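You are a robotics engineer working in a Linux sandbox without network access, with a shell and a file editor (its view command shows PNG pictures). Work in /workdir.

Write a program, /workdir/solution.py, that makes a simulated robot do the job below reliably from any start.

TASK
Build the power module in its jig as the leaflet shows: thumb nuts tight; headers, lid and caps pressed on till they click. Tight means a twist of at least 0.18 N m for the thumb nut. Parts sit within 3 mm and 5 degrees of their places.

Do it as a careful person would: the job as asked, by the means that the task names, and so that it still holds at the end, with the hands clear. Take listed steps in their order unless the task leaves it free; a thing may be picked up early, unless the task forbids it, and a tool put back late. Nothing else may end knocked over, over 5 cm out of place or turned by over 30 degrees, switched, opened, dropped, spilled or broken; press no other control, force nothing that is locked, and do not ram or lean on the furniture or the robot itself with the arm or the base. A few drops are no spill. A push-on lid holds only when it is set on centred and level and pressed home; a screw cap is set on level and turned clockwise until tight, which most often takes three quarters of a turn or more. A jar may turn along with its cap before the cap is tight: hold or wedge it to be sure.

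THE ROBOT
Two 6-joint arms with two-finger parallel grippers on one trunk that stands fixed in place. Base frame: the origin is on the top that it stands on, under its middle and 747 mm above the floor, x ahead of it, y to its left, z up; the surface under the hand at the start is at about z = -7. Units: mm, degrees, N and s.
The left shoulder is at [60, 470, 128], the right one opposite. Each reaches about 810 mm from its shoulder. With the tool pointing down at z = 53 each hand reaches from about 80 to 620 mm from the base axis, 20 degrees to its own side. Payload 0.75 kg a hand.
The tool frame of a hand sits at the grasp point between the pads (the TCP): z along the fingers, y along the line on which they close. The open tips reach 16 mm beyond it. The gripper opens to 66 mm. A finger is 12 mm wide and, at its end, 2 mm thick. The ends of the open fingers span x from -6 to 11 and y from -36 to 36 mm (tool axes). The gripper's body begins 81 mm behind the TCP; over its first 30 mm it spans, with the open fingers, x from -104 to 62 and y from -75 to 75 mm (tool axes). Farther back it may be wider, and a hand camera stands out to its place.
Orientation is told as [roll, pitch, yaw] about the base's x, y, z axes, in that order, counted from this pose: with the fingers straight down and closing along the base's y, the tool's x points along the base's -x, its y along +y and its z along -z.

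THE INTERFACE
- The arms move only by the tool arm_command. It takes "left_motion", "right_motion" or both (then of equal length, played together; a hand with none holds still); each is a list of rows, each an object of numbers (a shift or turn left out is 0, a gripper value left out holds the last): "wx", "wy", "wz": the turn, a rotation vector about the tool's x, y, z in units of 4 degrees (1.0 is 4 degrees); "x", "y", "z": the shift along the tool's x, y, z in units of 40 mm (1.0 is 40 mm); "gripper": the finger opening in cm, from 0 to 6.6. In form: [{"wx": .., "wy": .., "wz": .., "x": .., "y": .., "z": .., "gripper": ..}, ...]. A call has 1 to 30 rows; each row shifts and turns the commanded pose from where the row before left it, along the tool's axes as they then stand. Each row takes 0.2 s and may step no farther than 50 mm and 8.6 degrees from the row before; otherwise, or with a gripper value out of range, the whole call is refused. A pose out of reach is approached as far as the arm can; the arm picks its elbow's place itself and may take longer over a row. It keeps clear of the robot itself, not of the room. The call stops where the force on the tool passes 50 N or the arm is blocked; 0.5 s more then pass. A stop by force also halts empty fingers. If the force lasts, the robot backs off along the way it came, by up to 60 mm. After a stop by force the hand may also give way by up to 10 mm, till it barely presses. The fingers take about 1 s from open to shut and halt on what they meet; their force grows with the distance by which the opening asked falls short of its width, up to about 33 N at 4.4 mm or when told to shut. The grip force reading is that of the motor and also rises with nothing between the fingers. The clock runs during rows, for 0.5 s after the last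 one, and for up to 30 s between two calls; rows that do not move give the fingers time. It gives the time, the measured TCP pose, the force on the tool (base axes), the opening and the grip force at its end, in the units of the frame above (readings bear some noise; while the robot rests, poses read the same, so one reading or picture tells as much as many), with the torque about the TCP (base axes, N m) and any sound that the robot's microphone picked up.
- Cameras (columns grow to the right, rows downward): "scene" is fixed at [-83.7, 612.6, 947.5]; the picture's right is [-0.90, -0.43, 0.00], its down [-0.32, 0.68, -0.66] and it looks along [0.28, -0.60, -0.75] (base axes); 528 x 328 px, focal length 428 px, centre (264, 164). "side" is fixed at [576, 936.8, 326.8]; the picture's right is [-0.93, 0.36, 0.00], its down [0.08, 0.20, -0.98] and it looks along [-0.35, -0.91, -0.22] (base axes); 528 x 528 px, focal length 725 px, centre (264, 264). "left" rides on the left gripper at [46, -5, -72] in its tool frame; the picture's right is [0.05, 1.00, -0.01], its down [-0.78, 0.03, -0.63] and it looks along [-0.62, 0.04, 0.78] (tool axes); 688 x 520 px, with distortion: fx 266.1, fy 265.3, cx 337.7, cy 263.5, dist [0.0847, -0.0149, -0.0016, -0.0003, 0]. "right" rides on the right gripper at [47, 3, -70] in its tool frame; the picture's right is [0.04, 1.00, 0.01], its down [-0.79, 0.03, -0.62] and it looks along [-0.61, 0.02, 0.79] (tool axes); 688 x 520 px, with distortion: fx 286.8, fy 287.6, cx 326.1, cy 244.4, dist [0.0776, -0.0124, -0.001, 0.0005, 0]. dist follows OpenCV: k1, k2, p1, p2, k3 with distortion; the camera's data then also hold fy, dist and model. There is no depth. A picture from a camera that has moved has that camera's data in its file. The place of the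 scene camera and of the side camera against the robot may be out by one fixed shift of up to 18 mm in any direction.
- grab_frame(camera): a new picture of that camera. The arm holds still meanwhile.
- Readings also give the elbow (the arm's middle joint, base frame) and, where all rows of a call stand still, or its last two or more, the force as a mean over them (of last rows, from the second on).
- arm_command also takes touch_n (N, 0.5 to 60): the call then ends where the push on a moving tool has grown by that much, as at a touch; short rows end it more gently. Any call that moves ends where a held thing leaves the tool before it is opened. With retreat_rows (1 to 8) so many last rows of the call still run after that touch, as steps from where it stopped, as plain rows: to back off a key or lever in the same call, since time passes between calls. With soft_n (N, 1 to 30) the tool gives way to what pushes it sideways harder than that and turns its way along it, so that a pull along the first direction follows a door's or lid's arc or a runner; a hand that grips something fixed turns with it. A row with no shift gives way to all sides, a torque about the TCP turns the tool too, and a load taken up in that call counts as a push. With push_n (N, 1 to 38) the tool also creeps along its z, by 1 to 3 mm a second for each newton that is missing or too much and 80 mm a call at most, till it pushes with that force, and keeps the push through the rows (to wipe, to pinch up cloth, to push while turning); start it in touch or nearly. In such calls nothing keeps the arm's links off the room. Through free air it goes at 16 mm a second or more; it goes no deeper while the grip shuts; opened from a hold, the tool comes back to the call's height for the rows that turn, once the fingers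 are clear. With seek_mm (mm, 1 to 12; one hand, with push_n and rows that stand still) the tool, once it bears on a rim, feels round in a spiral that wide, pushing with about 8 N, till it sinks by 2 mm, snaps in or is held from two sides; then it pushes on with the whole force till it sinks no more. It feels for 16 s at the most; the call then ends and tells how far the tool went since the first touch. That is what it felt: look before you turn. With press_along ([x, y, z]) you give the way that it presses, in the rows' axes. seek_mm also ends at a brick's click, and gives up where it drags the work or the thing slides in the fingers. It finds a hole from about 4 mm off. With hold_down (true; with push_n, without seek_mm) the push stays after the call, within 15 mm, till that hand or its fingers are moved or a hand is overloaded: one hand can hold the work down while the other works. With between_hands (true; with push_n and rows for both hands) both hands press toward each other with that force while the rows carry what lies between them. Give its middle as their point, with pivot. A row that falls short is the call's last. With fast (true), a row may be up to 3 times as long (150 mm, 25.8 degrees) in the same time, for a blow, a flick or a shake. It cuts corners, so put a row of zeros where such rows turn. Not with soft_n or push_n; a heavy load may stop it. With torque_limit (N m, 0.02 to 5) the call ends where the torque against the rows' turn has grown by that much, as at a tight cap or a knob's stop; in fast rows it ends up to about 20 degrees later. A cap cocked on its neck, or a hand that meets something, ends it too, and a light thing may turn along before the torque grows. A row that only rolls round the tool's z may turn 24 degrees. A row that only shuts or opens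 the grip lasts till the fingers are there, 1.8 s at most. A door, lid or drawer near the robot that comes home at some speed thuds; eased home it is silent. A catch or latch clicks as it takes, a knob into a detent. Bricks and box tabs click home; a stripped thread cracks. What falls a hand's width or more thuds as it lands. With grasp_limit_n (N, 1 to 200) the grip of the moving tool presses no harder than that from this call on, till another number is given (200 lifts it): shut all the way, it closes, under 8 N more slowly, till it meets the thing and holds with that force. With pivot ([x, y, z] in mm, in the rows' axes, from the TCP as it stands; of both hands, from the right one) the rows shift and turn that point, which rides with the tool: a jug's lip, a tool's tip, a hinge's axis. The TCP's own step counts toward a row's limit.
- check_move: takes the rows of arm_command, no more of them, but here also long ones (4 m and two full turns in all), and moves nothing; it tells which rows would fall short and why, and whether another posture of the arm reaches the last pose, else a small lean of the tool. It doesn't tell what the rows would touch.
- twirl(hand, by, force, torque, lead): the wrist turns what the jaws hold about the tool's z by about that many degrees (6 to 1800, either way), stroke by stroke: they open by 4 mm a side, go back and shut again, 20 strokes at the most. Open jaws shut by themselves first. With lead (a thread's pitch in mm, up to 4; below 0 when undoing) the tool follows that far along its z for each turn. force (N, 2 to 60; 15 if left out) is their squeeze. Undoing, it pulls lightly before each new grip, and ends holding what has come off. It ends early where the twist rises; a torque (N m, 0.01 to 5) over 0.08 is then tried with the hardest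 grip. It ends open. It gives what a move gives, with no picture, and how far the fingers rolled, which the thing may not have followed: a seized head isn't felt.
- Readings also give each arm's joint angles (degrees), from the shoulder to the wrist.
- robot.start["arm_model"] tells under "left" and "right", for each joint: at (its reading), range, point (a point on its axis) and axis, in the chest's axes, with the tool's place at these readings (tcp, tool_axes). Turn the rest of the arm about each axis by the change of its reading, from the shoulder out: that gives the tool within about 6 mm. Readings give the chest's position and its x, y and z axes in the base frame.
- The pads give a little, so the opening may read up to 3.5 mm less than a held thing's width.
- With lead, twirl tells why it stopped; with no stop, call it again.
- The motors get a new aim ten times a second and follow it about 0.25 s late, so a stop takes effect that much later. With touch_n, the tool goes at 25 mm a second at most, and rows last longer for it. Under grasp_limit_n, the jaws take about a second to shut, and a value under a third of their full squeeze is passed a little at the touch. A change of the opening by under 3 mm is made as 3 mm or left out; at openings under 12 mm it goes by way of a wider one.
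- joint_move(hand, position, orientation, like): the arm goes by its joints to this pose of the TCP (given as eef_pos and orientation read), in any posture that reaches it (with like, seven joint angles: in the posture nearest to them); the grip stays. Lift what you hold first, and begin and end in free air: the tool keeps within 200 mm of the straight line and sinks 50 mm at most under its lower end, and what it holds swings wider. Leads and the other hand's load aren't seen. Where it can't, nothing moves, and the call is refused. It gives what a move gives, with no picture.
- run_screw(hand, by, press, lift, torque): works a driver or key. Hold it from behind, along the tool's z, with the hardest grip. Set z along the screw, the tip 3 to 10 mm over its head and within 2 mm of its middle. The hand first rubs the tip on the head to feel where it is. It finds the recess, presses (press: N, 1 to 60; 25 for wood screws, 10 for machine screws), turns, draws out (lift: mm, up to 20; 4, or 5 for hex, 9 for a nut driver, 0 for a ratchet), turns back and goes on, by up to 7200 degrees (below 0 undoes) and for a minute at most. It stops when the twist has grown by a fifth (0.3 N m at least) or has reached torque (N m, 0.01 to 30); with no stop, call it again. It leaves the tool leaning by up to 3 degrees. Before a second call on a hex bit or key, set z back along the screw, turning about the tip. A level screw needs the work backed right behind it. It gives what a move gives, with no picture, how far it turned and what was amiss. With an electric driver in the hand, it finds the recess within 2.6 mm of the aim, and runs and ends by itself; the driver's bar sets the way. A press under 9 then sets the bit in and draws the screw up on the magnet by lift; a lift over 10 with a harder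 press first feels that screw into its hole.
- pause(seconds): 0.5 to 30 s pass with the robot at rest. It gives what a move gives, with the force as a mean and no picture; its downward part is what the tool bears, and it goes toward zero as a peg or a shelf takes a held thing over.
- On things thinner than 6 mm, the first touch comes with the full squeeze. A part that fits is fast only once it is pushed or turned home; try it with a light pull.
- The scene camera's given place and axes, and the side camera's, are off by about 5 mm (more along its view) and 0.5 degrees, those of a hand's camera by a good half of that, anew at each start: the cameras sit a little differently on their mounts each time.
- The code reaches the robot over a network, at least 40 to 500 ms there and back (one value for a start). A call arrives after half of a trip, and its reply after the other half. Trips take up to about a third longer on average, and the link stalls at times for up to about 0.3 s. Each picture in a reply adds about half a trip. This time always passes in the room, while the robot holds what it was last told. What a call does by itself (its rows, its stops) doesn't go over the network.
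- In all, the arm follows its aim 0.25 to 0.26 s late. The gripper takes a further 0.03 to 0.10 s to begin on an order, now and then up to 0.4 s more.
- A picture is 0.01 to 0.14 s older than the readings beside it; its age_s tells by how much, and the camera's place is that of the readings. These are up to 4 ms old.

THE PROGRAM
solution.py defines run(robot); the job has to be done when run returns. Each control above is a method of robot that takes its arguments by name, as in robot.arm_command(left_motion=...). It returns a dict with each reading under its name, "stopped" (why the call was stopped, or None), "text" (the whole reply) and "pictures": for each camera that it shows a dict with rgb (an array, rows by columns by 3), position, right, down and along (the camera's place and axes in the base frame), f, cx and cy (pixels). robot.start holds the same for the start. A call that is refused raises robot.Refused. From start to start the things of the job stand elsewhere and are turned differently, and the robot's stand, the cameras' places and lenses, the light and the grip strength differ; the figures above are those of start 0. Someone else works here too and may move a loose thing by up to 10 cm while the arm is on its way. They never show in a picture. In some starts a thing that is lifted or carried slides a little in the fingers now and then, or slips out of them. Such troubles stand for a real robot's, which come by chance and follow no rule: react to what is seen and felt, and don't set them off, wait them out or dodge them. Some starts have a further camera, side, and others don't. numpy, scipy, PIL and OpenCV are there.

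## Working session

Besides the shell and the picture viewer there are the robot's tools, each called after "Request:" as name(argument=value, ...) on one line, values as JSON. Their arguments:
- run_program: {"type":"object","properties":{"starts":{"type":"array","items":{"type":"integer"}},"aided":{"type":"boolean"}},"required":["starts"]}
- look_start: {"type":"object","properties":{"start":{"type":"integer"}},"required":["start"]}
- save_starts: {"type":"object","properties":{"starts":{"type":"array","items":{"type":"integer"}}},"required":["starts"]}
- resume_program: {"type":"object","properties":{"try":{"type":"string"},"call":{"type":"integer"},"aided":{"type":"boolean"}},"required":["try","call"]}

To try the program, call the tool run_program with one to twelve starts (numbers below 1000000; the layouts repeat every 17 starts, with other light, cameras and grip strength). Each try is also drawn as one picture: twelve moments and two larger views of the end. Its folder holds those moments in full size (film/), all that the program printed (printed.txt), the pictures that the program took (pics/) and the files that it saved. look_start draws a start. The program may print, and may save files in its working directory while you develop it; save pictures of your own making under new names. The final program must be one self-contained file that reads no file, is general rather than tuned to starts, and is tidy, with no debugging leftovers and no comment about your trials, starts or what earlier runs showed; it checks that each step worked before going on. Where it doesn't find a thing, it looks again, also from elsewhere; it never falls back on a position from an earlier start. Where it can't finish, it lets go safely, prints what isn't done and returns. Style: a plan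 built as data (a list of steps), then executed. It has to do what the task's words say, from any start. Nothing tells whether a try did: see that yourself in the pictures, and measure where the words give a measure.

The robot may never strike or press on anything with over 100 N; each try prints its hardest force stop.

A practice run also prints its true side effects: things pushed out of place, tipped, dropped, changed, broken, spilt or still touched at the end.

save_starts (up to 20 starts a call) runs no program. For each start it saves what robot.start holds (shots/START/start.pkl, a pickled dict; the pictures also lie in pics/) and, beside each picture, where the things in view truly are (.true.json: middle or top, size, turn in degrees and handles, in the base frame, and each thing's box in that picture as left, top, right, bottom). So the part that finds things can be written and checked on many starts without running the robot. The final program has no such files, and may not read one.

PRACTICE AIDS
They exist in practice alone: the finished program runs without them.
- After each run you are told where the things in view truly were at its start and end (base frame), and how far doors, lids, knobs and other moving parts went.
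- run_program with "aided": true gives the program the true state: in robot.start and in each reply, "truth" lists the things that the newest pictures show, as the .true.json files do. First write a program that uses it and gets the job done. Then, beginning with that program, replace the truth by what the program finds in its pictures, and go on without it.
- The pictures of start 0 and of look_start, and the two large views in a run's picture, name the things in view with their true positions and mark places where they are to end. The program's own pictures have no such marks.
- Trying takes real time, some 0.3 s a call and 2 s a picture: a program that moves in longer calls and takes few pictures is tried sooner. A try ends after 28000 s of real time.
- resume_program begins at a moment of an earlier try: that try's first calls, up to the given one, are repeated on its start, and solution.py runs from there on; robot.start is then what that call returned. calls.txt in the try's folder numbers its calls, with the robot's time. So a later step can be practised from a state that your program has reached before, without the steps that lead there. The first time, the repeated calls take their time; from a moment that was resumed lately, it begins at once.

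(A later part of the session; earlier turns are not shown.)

```bash
cd /workdir && cat src/78_survey.py src/80_grasping.py src/82_looking.py
```

```text
# ---------------------------------------------------------------- the first look round

LEAFLET_TILT = shift(5 * Z) @ spin('x', 60.6 * DEG)
SURVEY = ((70, 130), (260, 60), (430, 60), (500, 330), (380, 430), (270, 300), (100, 290))   # on the arm's own side
HEADER_TINTS = {'blue header': (-1, 0, 1), 'green header': (-.6, 1.2, -.6), 'yellow header': (.8, .3, -1.1)}


def look_down(bench, arm, target, distance=290, slants=(0, 15, 30, 45)):
    """Takes a picture of a place from as nearly above it as the arm can; None if it can't."""
    postures = bench.viewpoints(arm, target, [distance], slants, around(8))
    if len(postures):
        eyes = (arm.tool_at(postures) @ arm.eye)[:, :3, 3]
        bench.travel(arm, postures[np.argmin(2 * angle_between(eyes - target, Z) + abs(postures - arm.joints).max(1))])
        return arm.photograph()


def find_jig(bench):
    """Looks for the jig's yellow triangle, and fits the jig round it."""
    shape = model('jig', bench.scale)
    for arm, (x, y) in itertools.product(bench.arms, ((190, 50), (130, 20), (250, 130), (250, -40), (150, 150), (150, -100))):
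        picture = look_down(bench, arm, np.array([x, y, bench.top]))
        for spot in spots(bench, picture, 'warm') if picture else ():
            if spot.area < 300 and 25 < spot.hue < 80:
                view = View(picture, picture.camera)
                guesses = shift(spot.at - 10 * Z) @ spin('z', around(90)) @ shift(np.array([65, 38.3, 0]) * bench.scale)
                for guess in sweep(shape, guesses, view, picture.edge_field(spot.pixel[None], 400, 1.5), 3, 2):
                    found = fit(shape, guess, [view], (15, 15, 15, 4, 4, 6), (7, 5, 4, 3, 2, 2))
                    print('jig?', spot.at, round(found.score, 2), found.count)  #D
                    if found.count > 130 and found.score > .85:
                        return found.place, picture
    raise Trouble('the jig was not found')


def find_leaflet(bench, pictures):
    shape = model('leaflet')
    x, y = grid(np.arange(-80, 81, 20), np.arange(170, 291, 15))
    guesses = bench.fixtures['jig'].place @ shift(np.c_[x, y, 0 * x]) @ LEAFLET_TILT
    views = sorted((View(picture, picture.camera, .5) for picture in pictures),
                   key=lambda view: -len(visible_edges(view, shape, guesses[len(guesses) // 2])[0]))[:10]
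    starts = [start for view in views[:3]
              for start in sweep(shape, guesses, view, view.picture.edge_field(np.zeros((1, 2)), 999, 2.5), 16, 2)]
    found = max((fit(shape, start, views, (20, 20, 2, 1, 1, 4), (12, 9, 7, 5, 3, 2)) for start in starts),
                key=lambda found: found.score, default=None)
    print('leaflet', found and (found.score, found.count))  #D
    if found and found.score > .7:
        bench.fixtures['leaflet'] = Thing('leaflet', shape, found.place)
        return found.place


def headers_shown(picture, leaflet):
    """The headers from left to right, as printed under the row of three red caps; None if unclear."""
    print_ = picture.colours_at(sheet(leaflet @ shift(TOP_VIEW), 130, 80, .5)) / np.float32(picture.arm.grey)
    tint = cv2.blur(np.nan_to_num(print_ / (print_.sum(2, keepdims=True) + .3)), (15, 7))
    pitch, drop = 47, 48
    redness = tint[..., 0] - 2 * tint[..., 1]
    row_of_three = np.min([redness[:-drop, k * pitch:][:, :len(redness[0]) - 2 * pitch] for k in range(3)], 0)
    row, column = np.unravel_index(cv2.GaussianBlur(row_of_three, (0, 0), 5).argmax(), row_of_three.shape)
    tints = tint[row + drop, column + pitch * np.arange(3)] @ np.transpose(list(HEADER_TINTS.values()))
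    print('caps', row, column, row_of_three[row, column], tints.ravel())  #D
    if row_of_three[row, column] > .1 and sorted(tints.argmax(1)) == [0, 1, 2] and tints.max(1).min() > .08:
        return [list(HEADER_TINTS)[k] for k in tints.argmax(1)]


def read_leaflet(bench, pictures):
    """Finds the leaflet, and reads from it which header goes where."""
    leaflet = find_leaflet(bench, pictures)
    for distance, arm in itertools.product((230, 290, 190), bench.arms[::-1]):
        guess = bench.fixtures['jig'].place @ shift(220 * Y) @ LEAFLET_TILT if leaflet is None else leaflet
        target = apply(guess, TOP_VIEW)
        postures = bench.viewpoints(arm, target, [distance], (25, 40, 55), around(24))
        if len(postures):
            tools = arm.tool_at(postures)
            askew = angle_between((tools @ arm.eye)[:, :3, 3] - target, guess[:3, 2])
            bench.travel(arm, postures[np.argmin(2 * askew + abs(tools[:, :3, 0] @ guess[:3, 0]) + abs(postures - arm.joints).max(1) / 5)])
            pictures.append(arm.photograph())
            leaflet = find_leaflet(bench, pictures) if leaflet is None else leaflet
            headers = None if leaflet is None else headers_shown(pictures[-1], leaflet)
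            if headers:
                return headers
    raise Trouble('the leaflet could not be read')


def look_round(bench):
    """Calibrates both arms while they look over the whole bench; gives the pictures."""
    for arm in bench.arms:
        arm.relax()
    room = model('room for the leaflet')
    bench.fixtures['leaflet'] = Thing('leaflet', room, shift(370 * X) @ spin('z', -90 * DEG) @ LEAFLET_TILT)
    jig, picture = find_jig(bench)
    calibration = Calibration(bench, jig)
    calibration.add(picture)
    bench.fixtures['leaflet'].place = bench.fixtures['jig'].place @ shift(165 * Y) @ LEAFLET_TILT
    bench.fixtures['wall'] = Thing('wall', model('wall'), bench.fixtures['jig'].place)
    for arm in bench.arms:
        calibration.take_views(arm, ['jig'] * 5 + [arm.side + ' tray'] * 3 + ['jig'] * 3)
        for x, y in SURVEY:
            picture = look_down(bench, arm, np.array([x, y * arm.sign, bench.top]))
            if picture:
                calibration.add(picture)
    calibration.finish()
    bench.shapes = {name: model(kind.model, bench.scale) for name, kind in KINDS.items()}
    return calibration.pictures
# ---------------------------------------------------------------- choosing a grasp

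PAD = np.array([3.6, 0, 12])        # where the fingers bear on a part, in tool axes
ALL_ROUND, LEANS = np.arange(0, 360, 15), np.arange(-60, 61, 7.5)

# How a model may be taken: its width there, the points between the pads, and the hand's turns and leans
# from straight down when the model rests in the given way.
Grip = namedtuple('Grip', 'width points turns leans rest', defaults=(ALL_ROUND, LEANS, UPRIGHT))
GRIPS = {
    'plate': [Grip(53.8, [(x, 0, z) for x in (0, -8, 8) for z in (0, 2, 4.2)], (0, 180), LEANS[5:-5])],
    'housing': [Grip(54, [(x, 0, z) for x in (0, -17, 17) for z in (8, 12)], (0, 180), LEANS[5:-5])],
    'nut': [Grip(26.4, [(0, 0, 27.5)]), Grip(26.4, [(0, 0, 28.5)], (0, 180), LEANS[4:-4:2], ON_EDGE),
            Grip(34.4, [(0, 0, 17.2)], (90, 270), LEANS[4:-4:2], ON_EDGE)],
    'substrate': [Grip(11.8, [(0, 8, 26)]), Grip(11.8, [(0, 8, 22)], ALL_ROUND, (-120, -100, -80, 80, 100, 120))],
    'header': [Grip(18.1, [(0, y, 19) for y in (0, 1, 2, 3, 4)], (90, 270)), Grip(7.9, [(0, 0, 19)], (0, 180)),
               Grip(18.1, [(0, y, z) for y in (1.5, 3) for z in (7, 13, 20)], (90, 270), LEANS[4:-4:2], LYING),
               Grip(26.1, [(x, y, 13) for y in (1.5, 3) for x in (-4, 0, 4)], (0, 180), LEANS[4:-4:2], LYING),
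               Grip(7.9, [(2, 0, 13)], (0, 180), LEANS[4:-4:2], ON_EDGE)],
    'lid': [Grip(41.5, [(x, 0, z) for x in (-17.25, 17.25) for z in (11.5, 13.5)], (0, 180), LEANS[5:-5])],
    'cap': [Grip(18.9, [(0, 0, 7), (0, 0, 9)]), Grip(18.9, [(0, 0, 6.5)], (0, 180), LEANS[2:-2:2], ON_EDGE),
            Grip(18.9, [(0, 0, 6.5)], ALL_ROUND, (-45, 45), ON_HEAD)],
}
REGRASP_COST = 4        # how much awkwardness it is worth to save setting a part down on the way


@dataclass(eq=False)
class Grasp:
    part: Part
    arm: Arm
    hold: np.ndarray        # the part's pose in tool axes
    width: float
    origin: np.ndarray      # the place that the part is taken from
    target: np.ndarray      # the place that it is taken to
    final: bool             # false if it is only set down there for a better grasp
    cost: float


def holds_of(bench, part):
    """Every way to hold a part: its poses in tool axes, the widths, and how much each is disliked."""
    holds, widths, dislike = [], [], []
    for width, points, turns, leans, rest in GRIPS[part.kind.model]:
        turn, point, lean = grid(turns, range(len(points)), leans)
        at = np.array(points)[point.astype(int)]
        hand = spin('z', turn * DEG) @ spin('y', lean * DEG) @ DOWN @ shift(-PAD)
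        holds.append(inv(shift(at * bench.scale) @ inv(rest) @ hand))
        widths.append(0 * turn + width * bench.scale)
        dislike.append(np.linalg.norm((at - points[0]) * [.03, .3, .3], axis=1))
    return np.vstack(holds), np.concatenate(widths), np.concatenate(dislike)


def strain(arm, tools):
    """How awkward these tool poses are for an arm; infinite where it can't come to them or leave them."""
    spare = np.min([spare_travel(arm.solve(poses))
                    for poses in (shift(-8 * Z) @ tools, shift(45 * Z) @ tools, tools @ shift(-55 * Z))], 0)
    lean = angle_between(tools[..., :3, 2], -Z) / DEG
    return np.where(spare > 2, (lean / 25) ** 2 + (np.maximum(20 - spare, 0) / 8) ** 2, np.inf)


def crowding(bench, tools, opening, part):
    """How near the hand comes to other things at these poses and on its way there; infinite if it touches."""
    balls = hand_balls(min(opening, 66))
    body = balls[balls[:, 3] > 4]
    balls = np.vstack([balls, body - [0, 0, 28, 0], body - [0, 0, 55, 0]])
    gaps = bench.distance(apply(tools, balls[:, :3]), [part]) - balls[:, 3] - np.clip(-balls[:, 2] / 16, 0, 6)
    return np.where((gaps > 0).all(1), (np.maximum(4 - gaps, 0) ** 2).sum(1) / 60, np.inf)


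def free_spots(bench, part, count=12):
    """Level spots that are clear of everything and easy to reach."""
    radius = np.linalg.norm(part.shape.high - part.shape.low) / 2 + 8
    reach, angle = grid(np.linspace(0, radius, 4), around(16))
    spots = np.c_[tuple(grid(np.arange(100, 480, 25), np.arange(-450, 451, 25), bench.top + np.array([0, 5.4])))]
    discs = spots[:, None] + np.c_[reach * np.cos(angle), reach * np.sin(angle), 0 * angle]
    borne = bench.distance(discs - Z, bench.parts).max(1) < 0
    clear = np.min([bench.distance(discs + height * Z, [part]).min(1) for height in (2, 12)], 0) > 1
    spots = spots[borne & clear]
    awkward = np.hypot(spots[:, 0] - 300, abs(spots[:, 1]) - 170) - 8 * bench.distance(spots + 45 * Z, [part])
    chosen = []
    for spot in spots[np.argsort(awkward)]:
        if len(chosen) < count and all(np.linalg.norm(spot - other) > 70 for other in chosen):
            chosen.append(spot)
    return chosen


def stopovers(bench, part):
    """Places where a part can be set down for a new grasp."""
    rests = [rest for rest in part.kind.rests if abs(rest[2, :3]).max() > .999]
    for spot, rest in itertools.product(free_spots(bench, part), rests):
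        height = -apply(rest, part.shape.skin - part.shape.middle)[:, 2].min()
        yield from shift(spot + height * Z) @ spin('z', around(12)) @ rest @ shift(-part.shape.middle)


def cheapest_way(bench, part, targets, between=()):
    """The first grasp on the best way of a part to any of the targets, over any places between; None if there is none."""
    holds, widths, dislike = holds_of(bench, part)
    places, to_tool = [part.place, *targets, *between], inv(holds)
    costs = np.full((len(places), 2, len(holds)), np.inf)
    for cost, place in zip(costs, places):
        tools = place @ to_tool
        usable = (abs(tools[:, 2, 1]) < .42) & (tools[:, 2, 2] < -.49)
        cost[:, usable] = [strain(arm, tools[usable]) + 10 * tools[usable, 2, 1] ** 2 for arm in bench.arms]
    links_, is_target = costs.reshape(len(places), -1), np.isin(np.arange(len(places)) - 1, range(len(targets)))
    carry = REGRASP_COST + np.tile(dislike, 2) + part.failures * np.random.default_rng(part.failures).exponential(3, 2 * len(holds))
    checked = set()
    while True:
        to_go = np.where(is_target, 0, np.inf)
        for _ in range(3):
            onward = links_ + to_go[:, None]
            totals = links_ + carry + onward.min(0)
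            to_go = np.where(is_target, 0, totals.min(1))
        if np.isinf(to_go[0]):
            return None
        way = [0]
        while not is_target[way[-1]]:
            way.append(onward[:, totals[way[-1]].argmin()].argmin())
        if checked.issuperset(way):
            arm, hold = divmod(totals[0].argmin(), len(holds))
            return Grasp(part, bench.arms[arm], holds[hold], widths[hold], part.place, places[way[1]], len(way) == 2, to_go[0])
        for index, width in itertools.product(set(way) - checked, set(widths)):
            usable = np.isfinite(costs[index]).any(0) & (widths == width)
            opening = width + (8 if is_target[index] else 12)
            costs[index][:, usable] += crowding(bench, places[index] @ to_tool[usable], opening, part)
        checked.update(way)


def choose_grasp(bench, part, place):
    """How to take a part on its way to a place: straight there if that is easy, else over a stopover."""
    turn_to_rest(part)
    direct = cheapest_way(bench, part, turned(part, place))
    if direct and direct.cost < 2.5 * REGRASP_COST:
        return direct
    return cheapest_way(bench, part, turned(part, place), stopovers(bench, part))


def turned(part, place):
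    """All places that are as good as this one, by the part's symmetry."""
    return place @ spin('z', around(part.kind.symmetry))


def nearest_turn(part, place):
    """Of the places as good as this one, that which is turned most like the part now."""
    turn = inv(place) @ part.place
    angle, notch = np.arctan2(turn[1, 0] - turn[0, 1], turn[0, 0] + turn[1, 1]), 2 * np.pi / part.kind.symmetry
    return place @ spin('z', angle if part.kind.symmetry > 2 else notch * round(angle / notch))


def turn_to_rest(part):
    """Turns a part by its symmetry, which changes nothing, so that it is most like one of its rests."""
    if part.kind.symmetry > 2:
        part.place = part.place @ spin('z', np.arctan2(part.place[2, 1], part.place[2, 0]))
    elif part.kind.symmetry == 2 and part.place[2, :2].sum() < 0:
        part.place = part.place @ spin('z', np.pi)
# ---------------------------------------------------------------- looking closely, and searching

def nearest_arm(bench, point):
    return min(bench.arms, key=lambda arm: np.linalg.norm(arm.base[:3, 3] - point) - 60 * (arm is bench.busy))


def close_look(bench, arm, part, count=2):
    """Pictures of a part from near by, each from another side."""
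    size, pictures = np.linalg.norm(part.shape.high - part.shape.low), []
    postures = bench.viewpoints(arm, part.middle, 110 + size * np.array([.5, 1.2, 1.2]) + [0, 0, 70], (0, 20, 40), around(8))
    sides = (arm.tool_at(postures) @ arm.eye)[:, :3, 3] - part.middle
    if arm.opening < 60:
        arm.grip(66)
    for _ in range(min(count, len(postures))):
        apart = np.min([0 * sides[:, 0] + .9] + [angle_between(sides, old.camera[:3, 3] - part.middle) for old in pictures], 0)
        bench.travel(arm, postures[np.argmin(abs(postures - arm.joints).max(1) + np.linalg.norm(sides, axis=1) / 50 - 4 * apart)])
        pictures.append(arm.photograph())
    return pictures


def search(bench, name):
    """Looks for a loose part: first round where one was lost, then all over the bench."""
    lost = [(part.middle, distance) for part in bench.lost if part.name == name for distance in (200, 280)][-2:]
    survey = [(np.array([x, y * sign, 0]), distance) for distance in (220, 300) for sign in BOTH for x, y in SURVEY]
    for target, distance in lost + survey:
        target = np.r_[target[:2], bench.top]
        arm = nearest_arm(bench, target)
        arm.grip(66)
        pictures = [look_down(bench, arm, target, distance, slants) for slants in ((0, 15, 30), (25, 40))]
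        discover(bench, list(filter(None, pictures)))
        if bench.loose(name):
            return
    raise GiveUp(f'no {name} was found')


def rest_on_floor(bench, part):
    """Takes out a small error in a loose part's height, by setting it on what lies under it."""
    skin = apply(part.place, part.shape.skin)
    lowest = skin[skin[:, 2] < skin[:, 2].min() + 1.5]
    floor = max(bench.floor(point, 0) for point in lowest[::1 + len(lowest) // 6])
    gap = lowest[:, 2].mean() - floor
    if abs(gap) < 2:
        part.place = shift(-.7 * gap * Z) @ part.place


def pins_shown(picture, face, scale):
    """How clearly a header's end face shows its row of four pins."""
    colours = picture.colours_at(sheet(face, 14.4 * scale, 4.2 * scale, .18 * scale))
    colours = cv2.GaussianBlur(np.nan_to_num(colours), (1, 0), sigmaX=.1, sigmaY=2.5)
    colours -= cv2.blur(colours, (20, 1))
    ripple = np.linalg.norm((colours * np.exp(2j * np.pi * np.arange(colours.shape[1]) / 20)[:, None]).mean(1), axis=1)
    return (1.41 * ripple ** 2 / (np.linalg.norm(colours.std(1), axis=1) + .01)).max()


def check_ends(bench, arm, header):
    """Looks at a header's ends, and turns its model round if the pins are at the other one."""
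    ends, signs = (header.place, header.flipped), [1.2, 1.2]
    postures = bench.viewpoints(arm, header.middle, (115, 135, 160), (0, 35, 50), around(16), 12)
    eyes = (arm.tool_at(postures) @ arm.eye)[:, :3, 3]
    others = [*bench.fixtures.values(), *bench.neighbours(header)]
    for index, end in enumerate(ends):
        face = end @ shift(header.shape.high * Z)
        askew = angle_between(eyes - face[:3, 3], face[:3, 2])
        effort = np.linalg.norm(eyes - face[:3, 3], axis=1) / 40 + 4 * askew + .4 * abs(postures - arm.joints).max(1)
        choice = next((k for k in np.argsort(effort) if askew[k] < 62 * DEG and not hidden_by(others, face[None, :3, 3], eyes[k], 1)[0]), None)
        if choice is not None and max(signs) < 2:
            bench.travel(arm, postures[choice])
            picture = arm.photograph()
            seen = fit(header.shape, header.place, [View(picture, picture.camera)], (1, 1, .5, 1, 1, 2), (4, 3, 2)).place
            signs[index] = pins_shown(picture, seen @ inv(header.place) @ face, bench.scale)
            snap('end%.1f' % signs[index], picture, header.shape, seen)  #D
    print('  ends', signs)  #D
    header.place, header.ends_known = ends[np.argmax(signs)], max(signs) > 2


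def inspect(bench, arm, part):
    """Measures a loose part from near by; gives the pictures."""
    if part.kind.model == 'header' and not part.ends_known:
        part.ends_known = True
        inspect(bench, arm, part)
        check_ends(bench, arm, part)
    pictures = close_look(bench, arm, part)
    views = views_of(bench, part, pictures)
    found = measure(bench, part, views, (3, 3, 2, 5, 5, 8), slide=10)
    print('  inspect', part.name, robot_n(), round(found.score, 2), len(views), untwist(inv(part.place) @ found.place) / U6)  #D
    for view in views: snap('insp%.2f' % found.score, view.picture, part.shape, found.place)  #D
    if found.score < GOOD_FIT:
        bench.lose(part)
        discover(bench, pictures)
        raise Trouble(f'the {part.name} is not where it was')
    part.place, part.score = found.place, max(found.score, SURE_FIT)
    return pictures


def aligned_view(bench, picture):
    """The view of a picture, its camera shifted by what the jig and the housing on it tell."""
    view, information, pull = View(picture, picture.camera), np.eye(3), np.zeros(3)
    things = [bench.fixtures['jig']] + bench.neighbours(bench.fixtures['jig'], 130)
    for thing in things:
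        if thing.name == 'jig' or thing.name == 'housing' and thing.seated:
            others = [other for other in things if other is not thing]
            found = fit(thing.shape, thing.place, [view], (1.5, 1.5, 1, .01, .01, .01), (4, 3, 2), others)
            print('    align', thing.name, round(found.score, 2), found.count, found.place[:3, 3] - thing.place[:3, 3])  #D
            if found.score > .6:
                information = information + found.information[:3, :3] / 10
                pull += found.information[:3, :3] / 10 @ (thing.place - found.place)[:3, 3]
    return View(picture, shift(np.linalg.solve(information, pull)) @ view.camera, .2)


def look_at_seat(bench, arm, part, seat):
    """Measures a part on the jig; gives how far it is beside and over its seat, and how far it is turned."""
    views = [aligned_view(bench, picture) for picture in close_look(bench, arm, part)]
    starts = [part.place] + [shift(height * Z) @ nearest_turn(part, seat) for height in (0, 3, 6)]
    found = max((fit(part.shape, start, views, (2, 2, 4, 4, 4, 3), (6, 4, 3, 2, 2), bench.neighbours(part)) for start in starts),
                key=lambda found: found.score * found.count / (found.count + 10))
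    part.place = found.place
    off = untwist(inv(nearest_turn(part, seat)) @ part.place)
    print('  seat', part.name, robot_n(), round(found.score, 2), found.count, off / U6)  #D
    for view in views: snap('seat%.2f' % found.score, view.picture, part.shape, found.place, view.camera, others=bench.neighbours(part))  #D
    if found.score < .42:
        bench.lose(part)
        raise Trouble(f'the {part.name} is not on its seat')
    return np.linalg.norm(off[:2]), off[2], np.linalg.norm(off[3:]) / DEG
```

```bash
cd /workdir && cat src/85_handling.py src/90_steps.py dev/log.py dev/state.py dev/main.py lg.sh
```

```text
# ---------------------------------------------------------------- taking a part and setting it down

WEIGHTS = {'plate': 2.7, 'housing': .5, 'nut': .6, 'lid': .5, 'substrate': .35}
METAL = ('plate', 'nut', 'substrate')


def pick(bench, grasp, pictures):
    """Takes a part, after a last look at it from just before it."""
    arm, part = grasp.arm, grasp.part
    bench.travel(arm, arm.solve(part.place @ inv(grasp.hold) @ shift(-50 * Z)))
    picture = arm.photograph()
    still_there = measure(bench, part, [View(picture, picture.camera)], (2, 2, 1, 2, 2, 3), (5, 4, 3, 2))
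    print('  last look', robot_n(), round(still_there.score, 2), untwist(inv(part.place) @ still_there.place) / U6)  #D
    snap('last%.2f' % still_there.score, picture, part.shape, still_there.place)  #D
    if still_there.score < .4:
        raise Trouble(f'the {part.name} seems to have been moved')
    part.place = measure(bench, part, views_of(bench, part, pictures + [picture]), (2, 2, 2, 3, 3, 4), (3, 2, 2)).place
    rest_on_floor(bench, part)
    arm.grip(grasp.width + 12)
    tool = part.place @ inv(grasp.hold)
    arm.line(shift(9 * Z) @ tool @ shift(-8 * Z), step=14, rest=0)
    arm.come_down(tool, PAD, 1.2, 3)
    before = arm.tool  #D
    arm.grip(0, grasp_limit_n=200 if part.name in METAL else 25)
    print('  gripped', robot_n(), arm.opening, 'of', round(grasp.width, 1), arm.reply[arm.side + '_gripper_force'], untwist(inv(before) @ arm.tool) / U6)  #D
    if not -4.5 < arm.opening - grasp.width < 2:
        raise Trouble(f'the fingers missed the {part.name}')
    grasp.hold = shift(apply(inv(arm.tool) @ tool, PAD) * [1, 0, 1] - PAD) @ grasp.hold
    bench.held, arm.payload = grasp, WEIGHTS.get(part.name, 0.)
    arm.line(shift(40 * Z) @ arm.tool)


def measure_in_hand(bench, picture):
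    """Finds how the held part sits in the fingers, where it may have slid."""
    grasp, part, view = bench.held, bench.held.part, View(picture, picture.arm.eye)
    found = fit(part.shape, grasp.hold, [view], [.01] * 6, [2])
    settled = fit(part.shape, grasp.hold, [view], (.3, .3, .3, .5, 1, .5), (6, 4, 3, 2, 2))
    found = settled if settled.score > found.score + .03 else found
    for angle in (0, -10, 10, -22, 22) if found.score < .72 else ():
        start = shift(PAD) @ spin('y', angle * DEG) @ shift(-PAD) @ grasp.hold
        slid = fit(part.shape, start, [view], (1, .4, 1, 1, 3, 1), (8, 6, 4, 3, 2, 2), slide=24)
        found = slid if slid.score > found.score + .08 else found
    print('  in hand', robot_n(), round(found.score, 2), found.count, apply(found.place, part.shape.middle) - apply(grasp.hold, part.shape.middle), untwist(found.place @ inv(grasp.hold))[3:] / DEG)  #D
    snap('hand%.2f' % found.score, picture, part.shape, found.place, picture.arm.eye)  #D
    if found.score < .4:
        raise Trouble(f'the {part.name} does not sit in the fingers as it should')
    grasp.hold = found.place
    part.place = grasp.arm.tool @ grasp.hold


def carry(bench, place):
    arm = bench.held.arm
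    bench.travel(arm, arm.solve(place @ inv(bench.held.hold)))


def release(bench):
    grasp, arm = bench.held, bench.held.arm
    grasp.part.place, bench.held, arm.payload = arm.tool @ grasp.hold, None, 0.
    arm.relax()
    arm.grip(grasp.width + 8)
    arm.line(arm.tool @ shift(-45 * Z))


def set_down(bench, place):
    """Sets the held part down on the bench."""
    arm = bench.held.arm
    carry(bench, shift(30 * Z) @ place)
    with contextlib.suppress(Trouble):
        measure_in_hand(bench, arm.photograph())
    arm.come_down(shift(2.5 * Z) @ place @ inv(bench.held.hold), PAD, 1.5, 2)
    arm.nudge(((place - arm.tool @ bench.held.hold)[2, 3] - 2) * Z)
    print('  set down', robot_n(), untwist(inv(place) @ arm.tool @ bench.held.hold) / U6)  #D
    release(bench)


def sight_seat(bench, seat):
    """Where the held part has to go, in the arm's own reckoning, from one picture of both."""
    picture = bench.held.arm.photograph()
    measure_in_hand(bench, picture)
    return nearest_turn(bench.held.part, picture.camera @ inv(aligned_view(bench, picture).camera) @ seat)


def lower(grasp, seat, goal):
    """Lowers the held part bit by bit to a height over its seat, or until it stalls; gives the height reached."""
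    height = (grasp.arm.tool @ grasp.hold - seat)[2, 3]
    while height > goal + 1:
        travel = min(height - goal + 1.5, 5)
        grasp.arm.nudge(-travel * Z)
        before, height = height, (grasp.arm.tool @ grasp.hold - seat)[2, 3]
        print('    at', robot_n(), untwist(inv(seat) @ grasp.arm.tool @ grasp.hold) / U6, grasp.arm.reply[grasp.arm.side + '_wrist_force'])  #D
        if before - height < .45 * travel:
            break
    return height


def insert(bench, seat, entry, let_go):
    """Lowers the held part into its seat, which it meets at height entry, down to height let_go."""
    grasp, arm = bench.held, bench.held.arm
    carry(bench, shift((entry - let_go + 20) * Z) @ grasp.target)
    for attempt, beside in enumerate(.8 * np.array([0 * X, 0 * X, X, -X, Y, -Y, 0 * X])):
        aim = sight_seat(bench, seat)
        arm.come_down(shift(beside + (entry + 3) * Z) @ aim @ inv(grasp.hold), grasp.hold[:3, 3], .45, 5)
        height = lower(grasp, aim, let_go)
        if height > let_go + 1.5 and (height < entry - 3.5 or attempt == 6):
            arm.feel_round(3)
            height = lower(grasp, sight_seat(bench, seat), let_go)
        if height <= let_go + 1.5 or DEV.get('lax') and height < entry - 3.5:
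            sight_seat(bench, seat)  #D
            return
        arm.nudge(10 * Z)
        arm.line(shift((entry + 9 - height) * Z) @ arm.tool, step=5)
    raise Trouble(f'the {grasp.part.name} does not go into its seat')


def stand_over(bench, part, point, tip, opening, turns):
    """Brings a hand, pointing straight down, to where its tip is at a point over a seated part."""
    tools = shift(point) @ spin('z', turns + np.arctan2(part.place[1, 0], part.place[0, 0])) @ DOWN @ shift(-tip)
    costs = [strain(arm, tools) + abs(np.nan_to_num(arm.solve(tools)[:, 5])) / 3 + (arm is not bench.busy) for arm in bench.arms]
    costs = np.array(costs) + np.minimum(crowding(bench, tools, opening, part), 50)
    arm, turn = divmod(costs.argmin(), len(turns))
    arm, tool = bench.arms[arm], tools[turn]
    bench.travel(arm, arm.solve(shift(40 * Z) @ tool))
    arm.grip(opening, grasp_limit_n=200)
    arm.line(shift(15 * Z) @ tool, rest=0)
    arm.come_down(tool, tip, .9, 3)
    return arm


def recover(bench):
    """After a mishap: puts back what the hand still holds, and takes the hand up clear."""
    grasp, arm = bench.held, bench.busy
    arm.relax()
    if grasp and arm.opening > 3:
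        arm.line(shift(35 * Z) @ arm.tool, step=5)
        set_down(bench, grasp.origin)
    elif grasp:
        grasp.part.place, bench.held, arm.payload = arm.tool @ grasp.hold, None, 0.
        bench.lose(grasp.part)
    if bench.clearance(arm, arm.joints[None])[0] < 25:
        arm.grip(arm.opening + 10)
        arm.line(shift(15 * Z) @ arm.tool @ shift(-30 * Z))
# ---------------------------------------------------------------- the plan and its steps

# A step: what is done, to which part, and its seat on the jig's block at nominal size.
Step = namedtuple('Step', 'action name seat')

# How high over its seat a model first meets it, and how high over it the fingers let go.
ENTRIES = {'plate': (20.5, 0), 'housing': (16.5, 0), 'nut': (10.5, 5.3), 'substrate': (16, 0),
           'header': (8, 2), 'lid': (28.7, 12), 'cap': (12.7, 4)}


def seat_of(bench, step):
    """The step's seat in the base frame; what goes into the housing follows where that truly sits."""
    block = bench.fixtures['jig'].place @ shift(BED * bench.scale * Z)
    housing = [part.place for part in bench.parts if part.name == 'housing' and part.seated]
    if housing and step.name not in ('plate', 'housing', 'nut'):
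        block = block @ twist(untwist(inv(block) @ housing[0]) * [1, 1, 0, 0, 0, 1])
    return block @ shift(np.multiply(step.seat, bench.scale))


def part_on(bench, step):
    """The part that has been set on the step's seat, if any."""
    return next((part for part in bench.parts if part.seated and part.name == step.name
                 and np.linalg.norm((part.place - seat_of(bench, step))[:2, 3]) < 12), None)


def take(bench, name, target):
    """Gets a part of this kind into a hand, so held that it can be brought to the target."""
    if not bench.loose(name):
        search(bench, name)
    part = min(bench.loose(name), key=lambda part: np.linalg.norm(part.middle - target[:3, 3]))
    for _ in range(5):
        arm = nearest_arm(bench, part.middle)
        pictures = inspect(bench, arm, part)
        grasp = choose_grasp(bench, part, target)
        if not grasp:
            raise Trouble(f'there is no way to take the {name}')
        print('  grasp', grasp.arm.side, round(grasp.cost, 1), grasp.final, 'leans', [round(angle_between((p @ inv(grasp.hold))[:3, 2], -Z) / DEG) for p in (grasp.origin, grasp.target)], part.middle, grasp.target[:3, 3])  #D
        pick(bench, grasp, pictures if grasp.arm is arm else inspect(bench, grasp.arm, part))
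        if grasp.final:
            return grasp
        set_down(bench, grasp.target)
    raise Trouble(f'the {name} could not be turned the right way')


def set_in(bench, step):
    entry, let_go = np.multiply(ENTRIES[KINDS[step.name].model], bench.scale)
    seat = seat_of(bench, step)
    grasp = take(bench, step.name, shift(let_go * Z) @ seat)
    grasp.part.failures += 1
    insert(bench, seat, entry, let_go)
    release(bench)
    beside, over, turn = look_at_seat(bench, grasp.arm, grasp.part, seat)
    if (beside > 2.2 or over > let_go + 1.8 or turn > 4 + 2 * let_go) and not DEV.get('lax'):
        raise Trouble(f'the {step.name} does not sit right')
    grasp.part.seated = True


def turns_freely(arm, friction):
    """One stroke on the nut in the fingers; false as soon as it resists."""
    try:
        for _ in range(3):
            arm.roll(90, 18, torque_limit=.07)
            if arm.twist_felt > friction + .09:
                return False
    except Trouble:
        return False
    return True


def firm_twist(arm, friction):
    """Turns the nut on in small steps with the hardest grip; gives the twist that it has borne three times."""
    arm.grip(0, grasp_limit_n=200)
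    twists = [0., 0.]
    while len(twists) < 12 and (len(twists) < 5 or sorted(twists)[-3] < 1.5 * TIGHT):
        arm.roll(1.3, 2)
        twists.append(arm.twist_felt - friction)
    print('    twists', robot_n(), np.array(twists[2:]), round(friction, 2))  #D
    arm.relax()
    return sorted(twists)[-3]


def tighten(bench, step):
    nut, seat = part_on(bench, step), seat_of(bench, step)
    under_head = apply(seat, 23 * bench.scale * Z)
    arm = stand_over(bench, nut, under_head, TIP * Z, 36, around(24))
    wound_back, readings = np.r_[arm.joints_read_at(arm.aim)[:5], -140 * DEG], []
    for _ in range(4):
        arm.roll(3, 4)
        readings.append(arm.twist_felt)
    friction, twist_borne, strokes = np.mean(readings), 0., 0
    while twist_borne < 1.15 * TIGHT:
        arm.grip(36)
        if strokes > 13 or np.linalg.norm((apply(arm.tool, TIP * Z) - under_head)[:2]) > 4:
            raise Trouble('the fingers slip on the nut')
        arm.jump(wound_back)
        arm.grip(0, grasp_limit_n=18)
        if arm.opening < 20:
            bench.lose(nut)
            raise Trouble('the nut is not on its stud')
        if not turns_freely(arm, friction):
            twist_borne = firm_twist(arm, friction)
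        strokes += 1
    print('  tight after', strokes, round(twist_borne, 2))  #D
    arm.grip(38)
    arm.line(shift(45 * Z) @ arm.tool)
    if look_at_seat(bench, arm, nut, seat)[1] > 1.8:
        raise Trouble('the nut is not down on the housing')


def press_home(bench, step):
    part, seat = part_on(bench, step), seat_of(bench, step)
    opening = PITCH * bench.scale - 2 if step.name == 'lid' else 0
    top = apply(part.place, part.shape.high * Z)
    arm = stand_over(bench, part, top + 3 * Z, TIP, opening, around(12) if step.name == 'cap' else np.radians([75, 90, 105, 255, 270, 285]))
    clicks = arm.clicks
    arm.nudge(-4 * Z)
    for _ in range(10):
        arm.nudge((top - apply(arm.tool, TIP)) * [1, 1, 0] - .4 * Z, 4)
        print('    press', robot_n(), apply(arm.tool, TIP) - top, arm.reply[arm.side + '_wrist_force'])  #D
        if arm.clicks > clicks or arm.force_felt > 40:
            break
    arm.relax()
    arm.line(shift(30 * Z) @ arm.tool)
    look_at_seat(bench, arm, part, seat)


def make_plan(headers):
    """The leaflet's steps, given its headers from left to right."""
    parts = [('plate', (0, 0, 0), None), ('housing', (0, 0, 4), None)]
    parts += [('nut', (k * STUD_X, 0, 10), tighten) for k in BOTH[::-1]]
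    parts += [('substrate', (k * PITCH, 6.5, 4), None) for k in THREE]
    parts += [(name, (k * PITCH, -20.4, 12), press_home) for k, name in zip(THREE, headers)]
    parts += [('lid', (0, 6.3, 12), press_home)]
    parts += [('cap', (k * PITCH, 14.5, 28), press_home) for k in THREE]
    return [Step(action, name, seat) for name, seat, fasten in parts for action in (set_in, fasten) if action]


def carry_out(bench, step):
    """Does a step, and after any trouble tries it anew."""
    for attempt in range(8):
        try:
            if attempt:
                recover(bench)
            if step.action is not set_in and not part_on(bench, step):
                set_in(bench, step)
            return step.action(bench, step)
        except Trouble as trouble:
            print(f'{step.name}: {trouble}')
            print('RES', robot_n(), step.action.__name__, step.name, str(trouble)[:110])  #D
            if attempt >= DEV.get('tries', 9): break  #D
    raise GiveUp(f'the {step.name} gave trouble time and again')
import pickle, time, sys, traceback
np.set_printoptions(precision=2, suppress=True, linewidth=220)
cv2.setNumThreads(1)
class Logged:
    """Passes calls on to the robot and records them (pictures without pixels; the harness saves those)."""
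    def __init__(self, robot):
        self.robot, self.start, self.Refused, self.n = robot, robot.start, robot.Refused, 0
        self.f = open('calls.pkl', 'wb'); self.dump('start', {}, robot.start); self.clock = 0
    def dump(self, name, kw, r):
        r = {**r, 'pictures': {c: {k: v for k, v in p.items() if k != 'rgb'} for c, p in r.get('pictures', {}).items()}}
        pickle.dump((name, kw, r), self.f); self.f.flush()
    def __getattr__(self, name):
        def call(**kw):
            self.n += 1
            try: r = getattr(self.robot, name)(**kw)
            except self.Refused as e:
                print('REFUSED', name, e); self.dump(name, kw, {'refused': str(e)}); raise
            self.dump(name, kw, r); self.clock = r.get('clock', self.clock)
            odd = [l for l in r.get('text', '').split('\n') if l and not l.startswith(('left_', 'right_', 'clock', 'chest', 'left joints', 'right joints'))]
            if odd and name != 'grab_frame': print('   #%d %s:' % (self.n, name), ' | '.join(odd))
            return r
        return call
import builtins
def print(*a, **k):
    with open('out.txt', 'a') as f: builtins.print(*a, file=f, **k)
    if a and str(a[0]).startswith(('RES', 'REFUSED')): builtins.print(*a, **k)
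DEV = {}
U6 = np.array([1, 1, 1, DEG, DEG, DEG])
def robot_n(): return '#%d' % ROBOT.n
def _state(self): return {k: v for k, v in self.__dict__.items() if k != 'robot'}
def draw(p, items, k=2, camera=None, others=()):
    im = cv2.resize(p.rgb[..., ::-1], None, fx=k, fy=k, interpolation=cv2.INTER_CUBIC)
    return im
def snap(tag, p, shape, place, camera=None, size=260, others=()):
    u = visible_edges(View(p, p.camera if camera is None else camera), shape, place, others)[1]
    with open('fits.pkl', 'ab') as f: pickle.dump((tag, getattr(p, 'n', 0), p.arm.side, place, p.camera if camera is None else camera, DEV.get('step')), f)
    if not len(u): return
    c = (u.min(0) + u.max(0)) / 2; r = np.ptp(u, axis=0).max() * .6 + 25; k = size / 2 / r
    M = np.array([[-k, 0, size / 2 + k * c[0]], [0, -k, size / 2 + k * c[1]]])
    im = cv2.warpAffine(np.ascontiguousarray(p.rgb[..., ::-1]), M, (size, size), flags=cv2.INTER_CUBIC)
    for q in u @ M[:, :2].T + M[:, 2]: cv2.circle(im, tuple(np.rint(q * 16).astype(int)), 9, (255, 0, 255), -1, cv2.LINE_AA, 4)
    cv2.putText(im, '%d %s' % (ROBOT.n, tag), (3, 14), 0, .5, (0, 255, 255))
    os.makedirs('snaps', exist_ok=True); cv2.imwrite('snaps/%04d_%d_%s.jpg' % (ROBOT.n, len(os.listdir('snaps')), tag), im, [1, 92])
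class _P(pickle.Pickler):
    def persistent_id(self, o):
        if o is ROBOT: return 'ROBOT'
        if isinstance(o, type) and globals().get(o.__name__) is o and o.__module__ == Arm.__module__: return o.__name__
class _U(pickle.Unpickler):
    def persistent_load(self, k): return globals()[k]
def save_state(*things):
    with open('state_%04d.pkl' % ROBOT.n, 'wb') as f: _P(f).dump(things)
    print('STATE', ROBOT.n, 'clock', ROBOT.clock, 'cpu', round(time.process_time()))
def load_state(path):
    ROBOT.n = int(path[-8:-4])
    return _U(open('/workdir/' + path, 'rb')).load()
def resume(robot, table):
    global ROBOT
    ROBOT = Logged(robot); start = int(os.getcwd().split('start')[-1].split('_')[0]); DEV['start'] = start
    d, n = table[start]
    return load_state('runs/%s_start%d/state_%04d.pkl' % (d, start, n))
def odd(r): return ' | '.join(l for l in r['text'].split('\n') if l and not l.startswith(('left', 'right', 'chest')))

_photo = Arm.photograph
def _ph(self):
    p = _photo(self); p.n = ROBOT.n
    return p
Arm.photograph = _ph
def run(robot):
    global ROBOT
    start = int(os.getcwd().split('start')[-1].split('_')[0])
    if robot.start['clock'] > 5:
        bench, headers, *k = resume(robot, {start: FROM[start][:2]}); k = FROM[start][2] if len(FROM[start]) > 2 else k[0]
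        if not hasattr(bench, 'lost'): bench.lost, bench.busy = [], max(bench.arms, key=lambda a: abs(a.joints - bench.PARKED).max())
        bench.shapes = {name: model(kind.model, bench.scale) for name, kind in KINDS.items()}
        for p in bench.parts: p.shape = bench.shapes[p.name]
    else:
        robot = ROBOT = Logged(robot); k = 0
        bench = Bench(robot)
        pictures = look_round(bench); headers = read_leaflet(bench, pictures); discover(bench, pictures); del pictures
        bench.unknown_height = 0
        print('RES', [h[0] for h in headers], 'missing', bench.missing(GOOD_FIT), 'scale %.3f' % bench.scale)
    plan = make_plan(headers)
    try:
        for k in range(k, min(len(plan), DEV.get('until', 99))):
            step = plan[k]; DEV['step'] = step.name
            if step.name.split()[-1] in DEV.get('skip', ()): continue
            save_state(bench, headers, k); print('==', k, step.action.__name__, step.name, step.seat)
            carry_out(bench, step)
        save_state(bench, headers, k + 1)
        bench.park(*bench.arms)
        print('RES done', robot_n(), ROBOT.clock, 'cpu', round(time.process_time()))
    except GiveUp as e: print('RES gave up at', k, e)
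    except Exception: print('RES crash', traceback.format_exc()[-900:])
#!/bin/bash
# lg.sh RUN [pattern to drop]
grep -v -E "^    down|align|STATE|stops so far: [0-9]+, the hardest at [0-9]+ N$|${2:-zzzz}" /workdir/runs/$1/out.txt | sed -E 's/ +/ /g; s/\[ /[/g; s/; the commanded pose is now the measured one//; s/arm_command: //' | cut -c1-170
```

View /workdir/runs/017_start5/film.png

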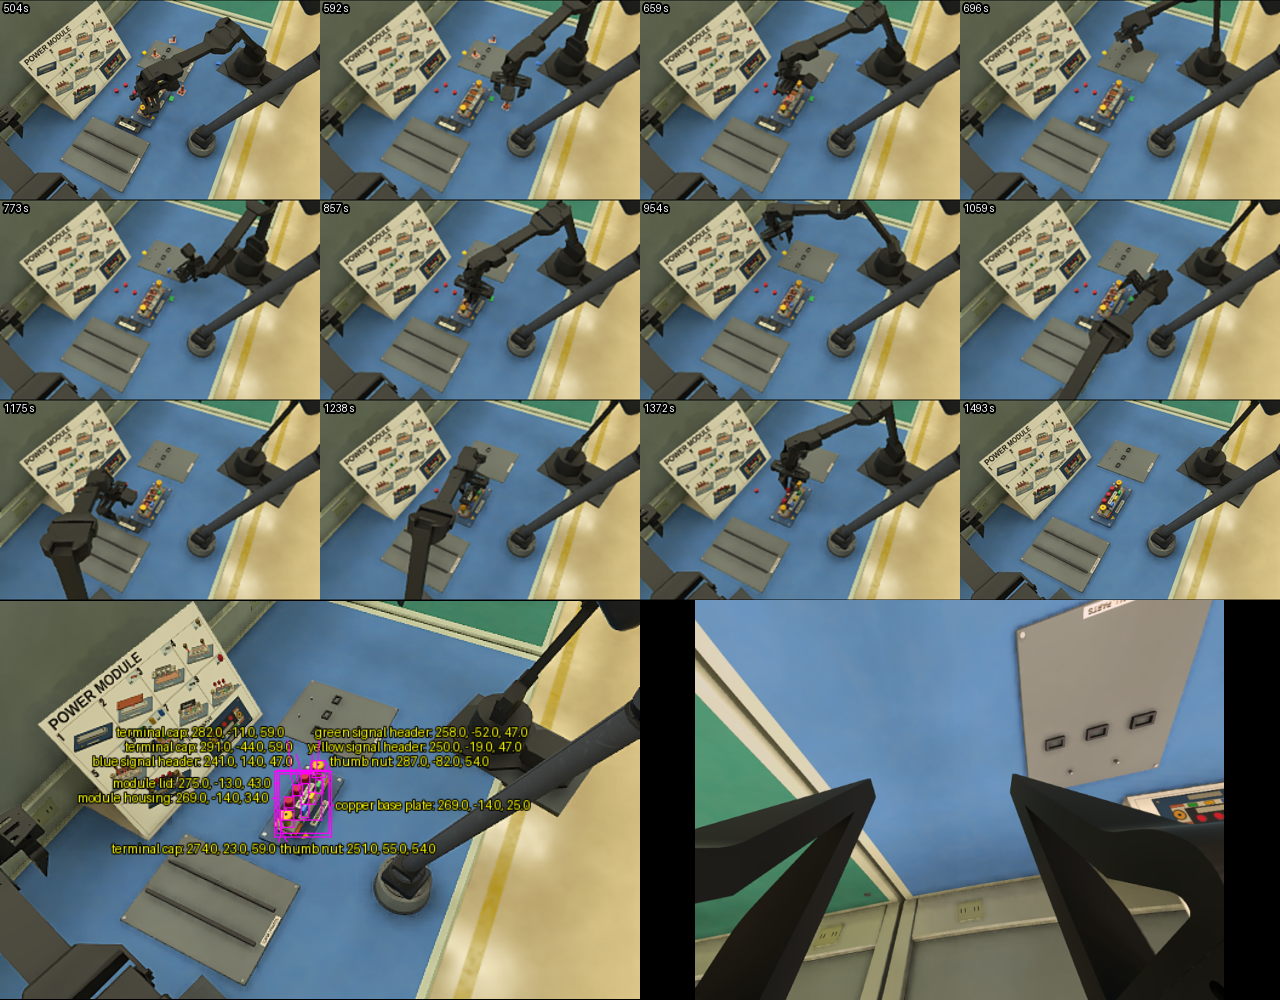

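```bash
cd /workdir && ./lg.sh 017_start5 "in hand" | head -150
```

```text
== 14 press_home green header (34.5, -20.4, 12)
 press #690 [0.55 0.43 0.22] [2.4, 3.9, 13.7]
 press #691 [0.67 0.11 0.13] [1.9, 4.9, 16.9]
 press #692 [0.61 0.14 0.12] [0.4, 0.0, 19.8]
 #693 joint_move: heard: snap
 press #693 [0.21 -0.11 -0.69] [3.8, 7.0, 25.9]
 seat green header #700 0.89 128 [-0.25 -0.4 0.42 -0.09 0.08 0.51]
== 15 set_in lid (0, 6.3, 12)
 inspect lid #705 0.79 2 [0.04 0.36 0.51 -0.18 -0.03 0.04]
 grasp left 6.1 True leans [15, 15] [268.44 123.79 4.95] [273.44 -13.67 45.67]
 last look #707 0.84 [-0.11 0.05 0.44 0.24 0.18 -0.02]
 gripped #712 40.0 of 40.8 21.9 [-0.65 -0.23 0.91 0.07 -0.01 -0.59]
 #714 stopped in row 9 (left hand): the held thing left the tool
lid: the left arm stopped: stopped in row 9 (left hand): the held thing left the tool
RES #714 set_in lid the left arm stopped: stopped in row 9 (left hand): the held thing left the tool; the commanded pose is now th
 spot white [340.27 89.38 7.93] lid 0.86
 inspect lid #729 0.86 2 [0.16 0.12 0.08 0.05 0.07 -0.07]
 grasp left 7.6 True leans [8, 8] [326.86 98.77 4.78] [273.44 -13.67 45.67]
 last look #732 0.83 [0.3 0.05 0.49 -0.01 0.34 0.01]
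 gripped #737 40.0 of 40.8 22.7 [0.16 0.6 0.06 0.15 -0.03 -0.4 ]
 at #749 [-0.28 -0.37 26.33 -0.01 -0.18 -0.29] [2.4, -3.0, 3.2]
 at #750 [0.19 -0.03 20.83 -0. -0.18 -0.24] [0.9, -0.9, 2.7]
 at #751 [-0.33 -0.28 16.43 0.01 -0.18 -0.19] [0.7, -2.5, 3.2]
 at #752 [0.18 -0.16 11.83 0.01 -0.18 -0.15] [1.9, 0.6, 4.3]
 seat lid #761 0.87 341 [0.92 0.61 2.1 -0.06 -0.07 -0.26]
== 16 press_home lid (0, 6.3, 12)
 #768 joint_move: heard: snap
 press #768 [-0.89 -0.21 -0.66] [3.1, -5.8, 13.1]
 seat lid #775 0.86 355 [0.5 0.27 1.33 -0.79 -0.03 -0.19]
== 17 set_in cap (-34.5, 14.5, 28)
 inspect cap #779 0.87 2 [0.04 0.29 0.26 -0.02 0.22 -0.01]
 grasp right 4.2 True leans [0, 0] [364.17 -9.29 4.94] [272.32 21.21 53.54]
 inspect cap #784 0.81 2 [0.05 0.16 -0.03 0.12 0.09 0. ]
 last look #786 0.78 [-0.03 -0.01 -0.22 -0.03 0.02 -0. ]
 gripped #791 16.3 of 18.6 24.5 [-1.23 0.72 3.11 0.1 -0.3 -0.1 ]
 at #802 [0.07 0.29 10.56 0. -0.06 -0.36] [0.1, 2.5, 3.6]
 at #803 [-0.19 0.28 5.76 0. -0.06 -0.35] [1.2, 2.4, 3.7]
 at #804 [-0.55 0.82 3.66 0.09 -0.01 -0.35] [1.6, 3.1, 6.5]
 seat cap #813 0.81 155 [-0.04 1.05 4.02 -0.2 0.11 0. ]
== 18 press_home cap (-34.5, 14.5, 28)
 press #824 [0.64 0.52 -0.81] [3.4, 7.2, 11.1]
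 press #825 [0.47 0.43 -0.94] [4.4, 11.7, 15.9]
 #826 joint_move: heard: snap
 press #826 [0.55 0.05 -1.84] [4.2, 9.7, 20.0]
 seat cap #833 0.83 154 [-0.1 1.16 2.47 -0.03 -0.12 -0. ]
== 19 set_in cap (0.0, 14.5, 28)
 inspect cap #837 0.82 2 [-0.06 0.11 -0.27 -0.27 0.17 -0.01]
 grasp right 4.7 True leans [7, 8] [425.39 -12.81 4.53] [281.23 -11.56 53.54]
 last look #839 0.68 [0.34 -0.06 0.36 -0.79 -0.39 0.01]
 gripped #846 16.3 of 18.6 24.6 [-1.2 0.95 2.46 -0.13 -0.41 -0.49]
 at #857 [0.32 0.2 10.98 0.1 -0.18 0.4 ] [-0.2, 2.8, 2.5]
 at #858 [0.26 -0.63 5.48 0.01 -0.22 0.41] [0.1, 1.7, 2.8]
 at #859 [0.13 0.28 3.88 0.15 -0.26 0.5 ] [0.5, 2.2, 5.1]
 seat cap #868 0.82 154 [0.56 0.27 3.89 0.37 -0.24 0. ]
== 20 press_home cap (0.0, 14.5, 28)
 press #876 [0.56 -0.11 -0.42] [1.0, -2.3, 9.5]
 press #877 [0.67 0.11 -0.73] [3.0, 6.8, 17.7]
 press #878 [0.51 0.06 -0.74] [4.0, 7.8, 19.8]
 press #879 [0.28 -0.04 -0.84] [1.9, 3.3, 23.8]
 press #880 [0.18 -0.27 -0.83] [2.2, 2.1, 26.2]
 #881 joint_move: heard: snap
 press #881 [0.38 -0.48 -1.93] [4.6, 8.2, 33.5]
 seat cap #888 0.83 153 [0.45 -0.35 2.58 -0.07 0.05 0. ]
== 21 set_in cap (34.5, 14.5, 28)
 inspect cap #892 0.89 2 [-0.11 -0.43 -0.01 -0.47 0.19 0.01]
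 grasp left 4.6 True leans [8, 8] [432.5 36.01 4.49] [290.13 -44.32 53.54]
 inspect cap #897 0.9 2 [-0.16 -0.45 0.44 -0.05 -0.14 -0.02]
 last look #899 0.87 [0.08 0.03 0.05 0.27 0.12 0. ]
 gripped #904 16.6 of 18.6 23.6 [-0.9 1.78 2.32 -0.18 -0.42 -0.2 ]
 at #910 [0.45 -0.16 10.31 -0.33 0.14 -0.03] [1.9, -2.1, 4.1]
 at #911 [0.26 0.58 5.41 -0.33 0.14 0.01] [0.6, -2.9, 3.7]
 at #912 [0.39 0.91 3.92 -0.11 0.13 0.06] [3.4, -6.0, 6.1]
 seat cap #921 0.88 154 [-0.14 1.13 3.74 0.33 0.03 -0. ]
== 22 press_home cap (34.5, 14.5, 28)
 press #933 [0.45 0.67 -0.42] [3.6, 6.7, 13.6]
 press #934 [0.33 0.53 -0.53] [1.0, 2.6, 14.8]
 #935 joint_move: heard: snap
 press #935 [-0.05 0.06 -1.74] [0.9, 2.4, 18.6]
 seat cap #942 0.86 154 [0.19 1.05 2.63 0.05 0.05 0. ]
RES done #943 1492.9 cpu 7
```

```bash
cd /workdir && ls runs/017_start5 runs/016_start5 && cat runs/017_start5/printed.txt | head -40; du -sh runs; df -h . | tail -1; cat dev/t3.py
```

```text
runs/016_start5:
calls.pkl
calls.txt
film
film.png
fits.pkl
out.txt
pics
printed.txt
snaps
solution.py
state_0353.pkl
state_0467.pkl

runs/017_start5:
calls.pkl
calls.txt
film
film.png
fits.pkl
out.txt
pics
printed.txt
snaps
solution.py
state_0681.pkl
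state_0700.pkl
state_0761.pkl
state_0775.pkl
state_0813.pkl
state_0833.pkl
state_0868.pkl
state_0888.pkl
state_0921.pkl
state_0942.pkl
RES #714 set_in lid the left arm stopped: stopped in row 9 (left hand): the held thing left the tool; the commanded pose is now th
RES done #943 1492.9 cpu 7
1.9G	runs
/dev/vda        252G  3.5G   78G   5% /
def tighten(bench, step):
    nut, seat = part_on(bench, step), seat_of(bench, step)
    head = apply(seat, 23 * bench.scale * Z)
    arm = stand_over(bench, nut, head, TIP * Z, 36, around(24))
    aim = arm.joints_read_at(arm.aim)
    def show(t, pic=0):
        tr = ''
        if pic:
            T = [t for t in ROBOT.grab_frame(camera=arm.side)['truth'] if t['name'] == 'thumb nut'] if 1 else 0
            tr = [(t['yaw'], t['centre'][2]) for t in T if np.linalg.norm(np.array(t['centre']) - head) < 30]
        print('   ', t, 'j5 %.1f' % (arm.joints[5] / DEG), 'tw %.2f' % arm.twist_felt, arm.opening, (apply(arm.tool, TIP * Z) - head).round(1), tr)
    for stroke in range(12):
        arm.jump(np.r_[aim[:5], -135 * DEG])
        arm.grip(0, grasp_limit_n=18)
        try:
            for k in range(3):
                arm.roll(90, 18, torque_limit=.07)
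                if arm.twist_felt > .2: raise Trouble
            show('roll', 1)
        except Trouble:
            show('stop', 1)
            if stroke > 3: break
        arm.grip(36)
    for depth in (18, 24):
        arm.grip(40); arm.relax(); arm.line(shift(20 * Z) @ arm.tool)
        tool = shift(apply(seat, depth * bench.scale * Z)) @ spin('z', np.arctan2(-arm.tool[1, 0], -arm.tool[0, 0])) @ DOWN @ shift(-TIP * Z)
        arm.come_down(tool, TIP * Z, .9)
        arm.grip(0, grasp_limit_n=200); show('grip', 1)
        for k in range(12):
            arm.roll(1.5, 2); show('slow', 1)
            if arm.twist_felt > .6: break
    arm.relax(); show('relax', 1)
    arm.grip(40); show('open', 1)
    arm.line(shift(40 * Z) @ arm.tool)
    look_at_seat(bench, arm, nut, seat)
```

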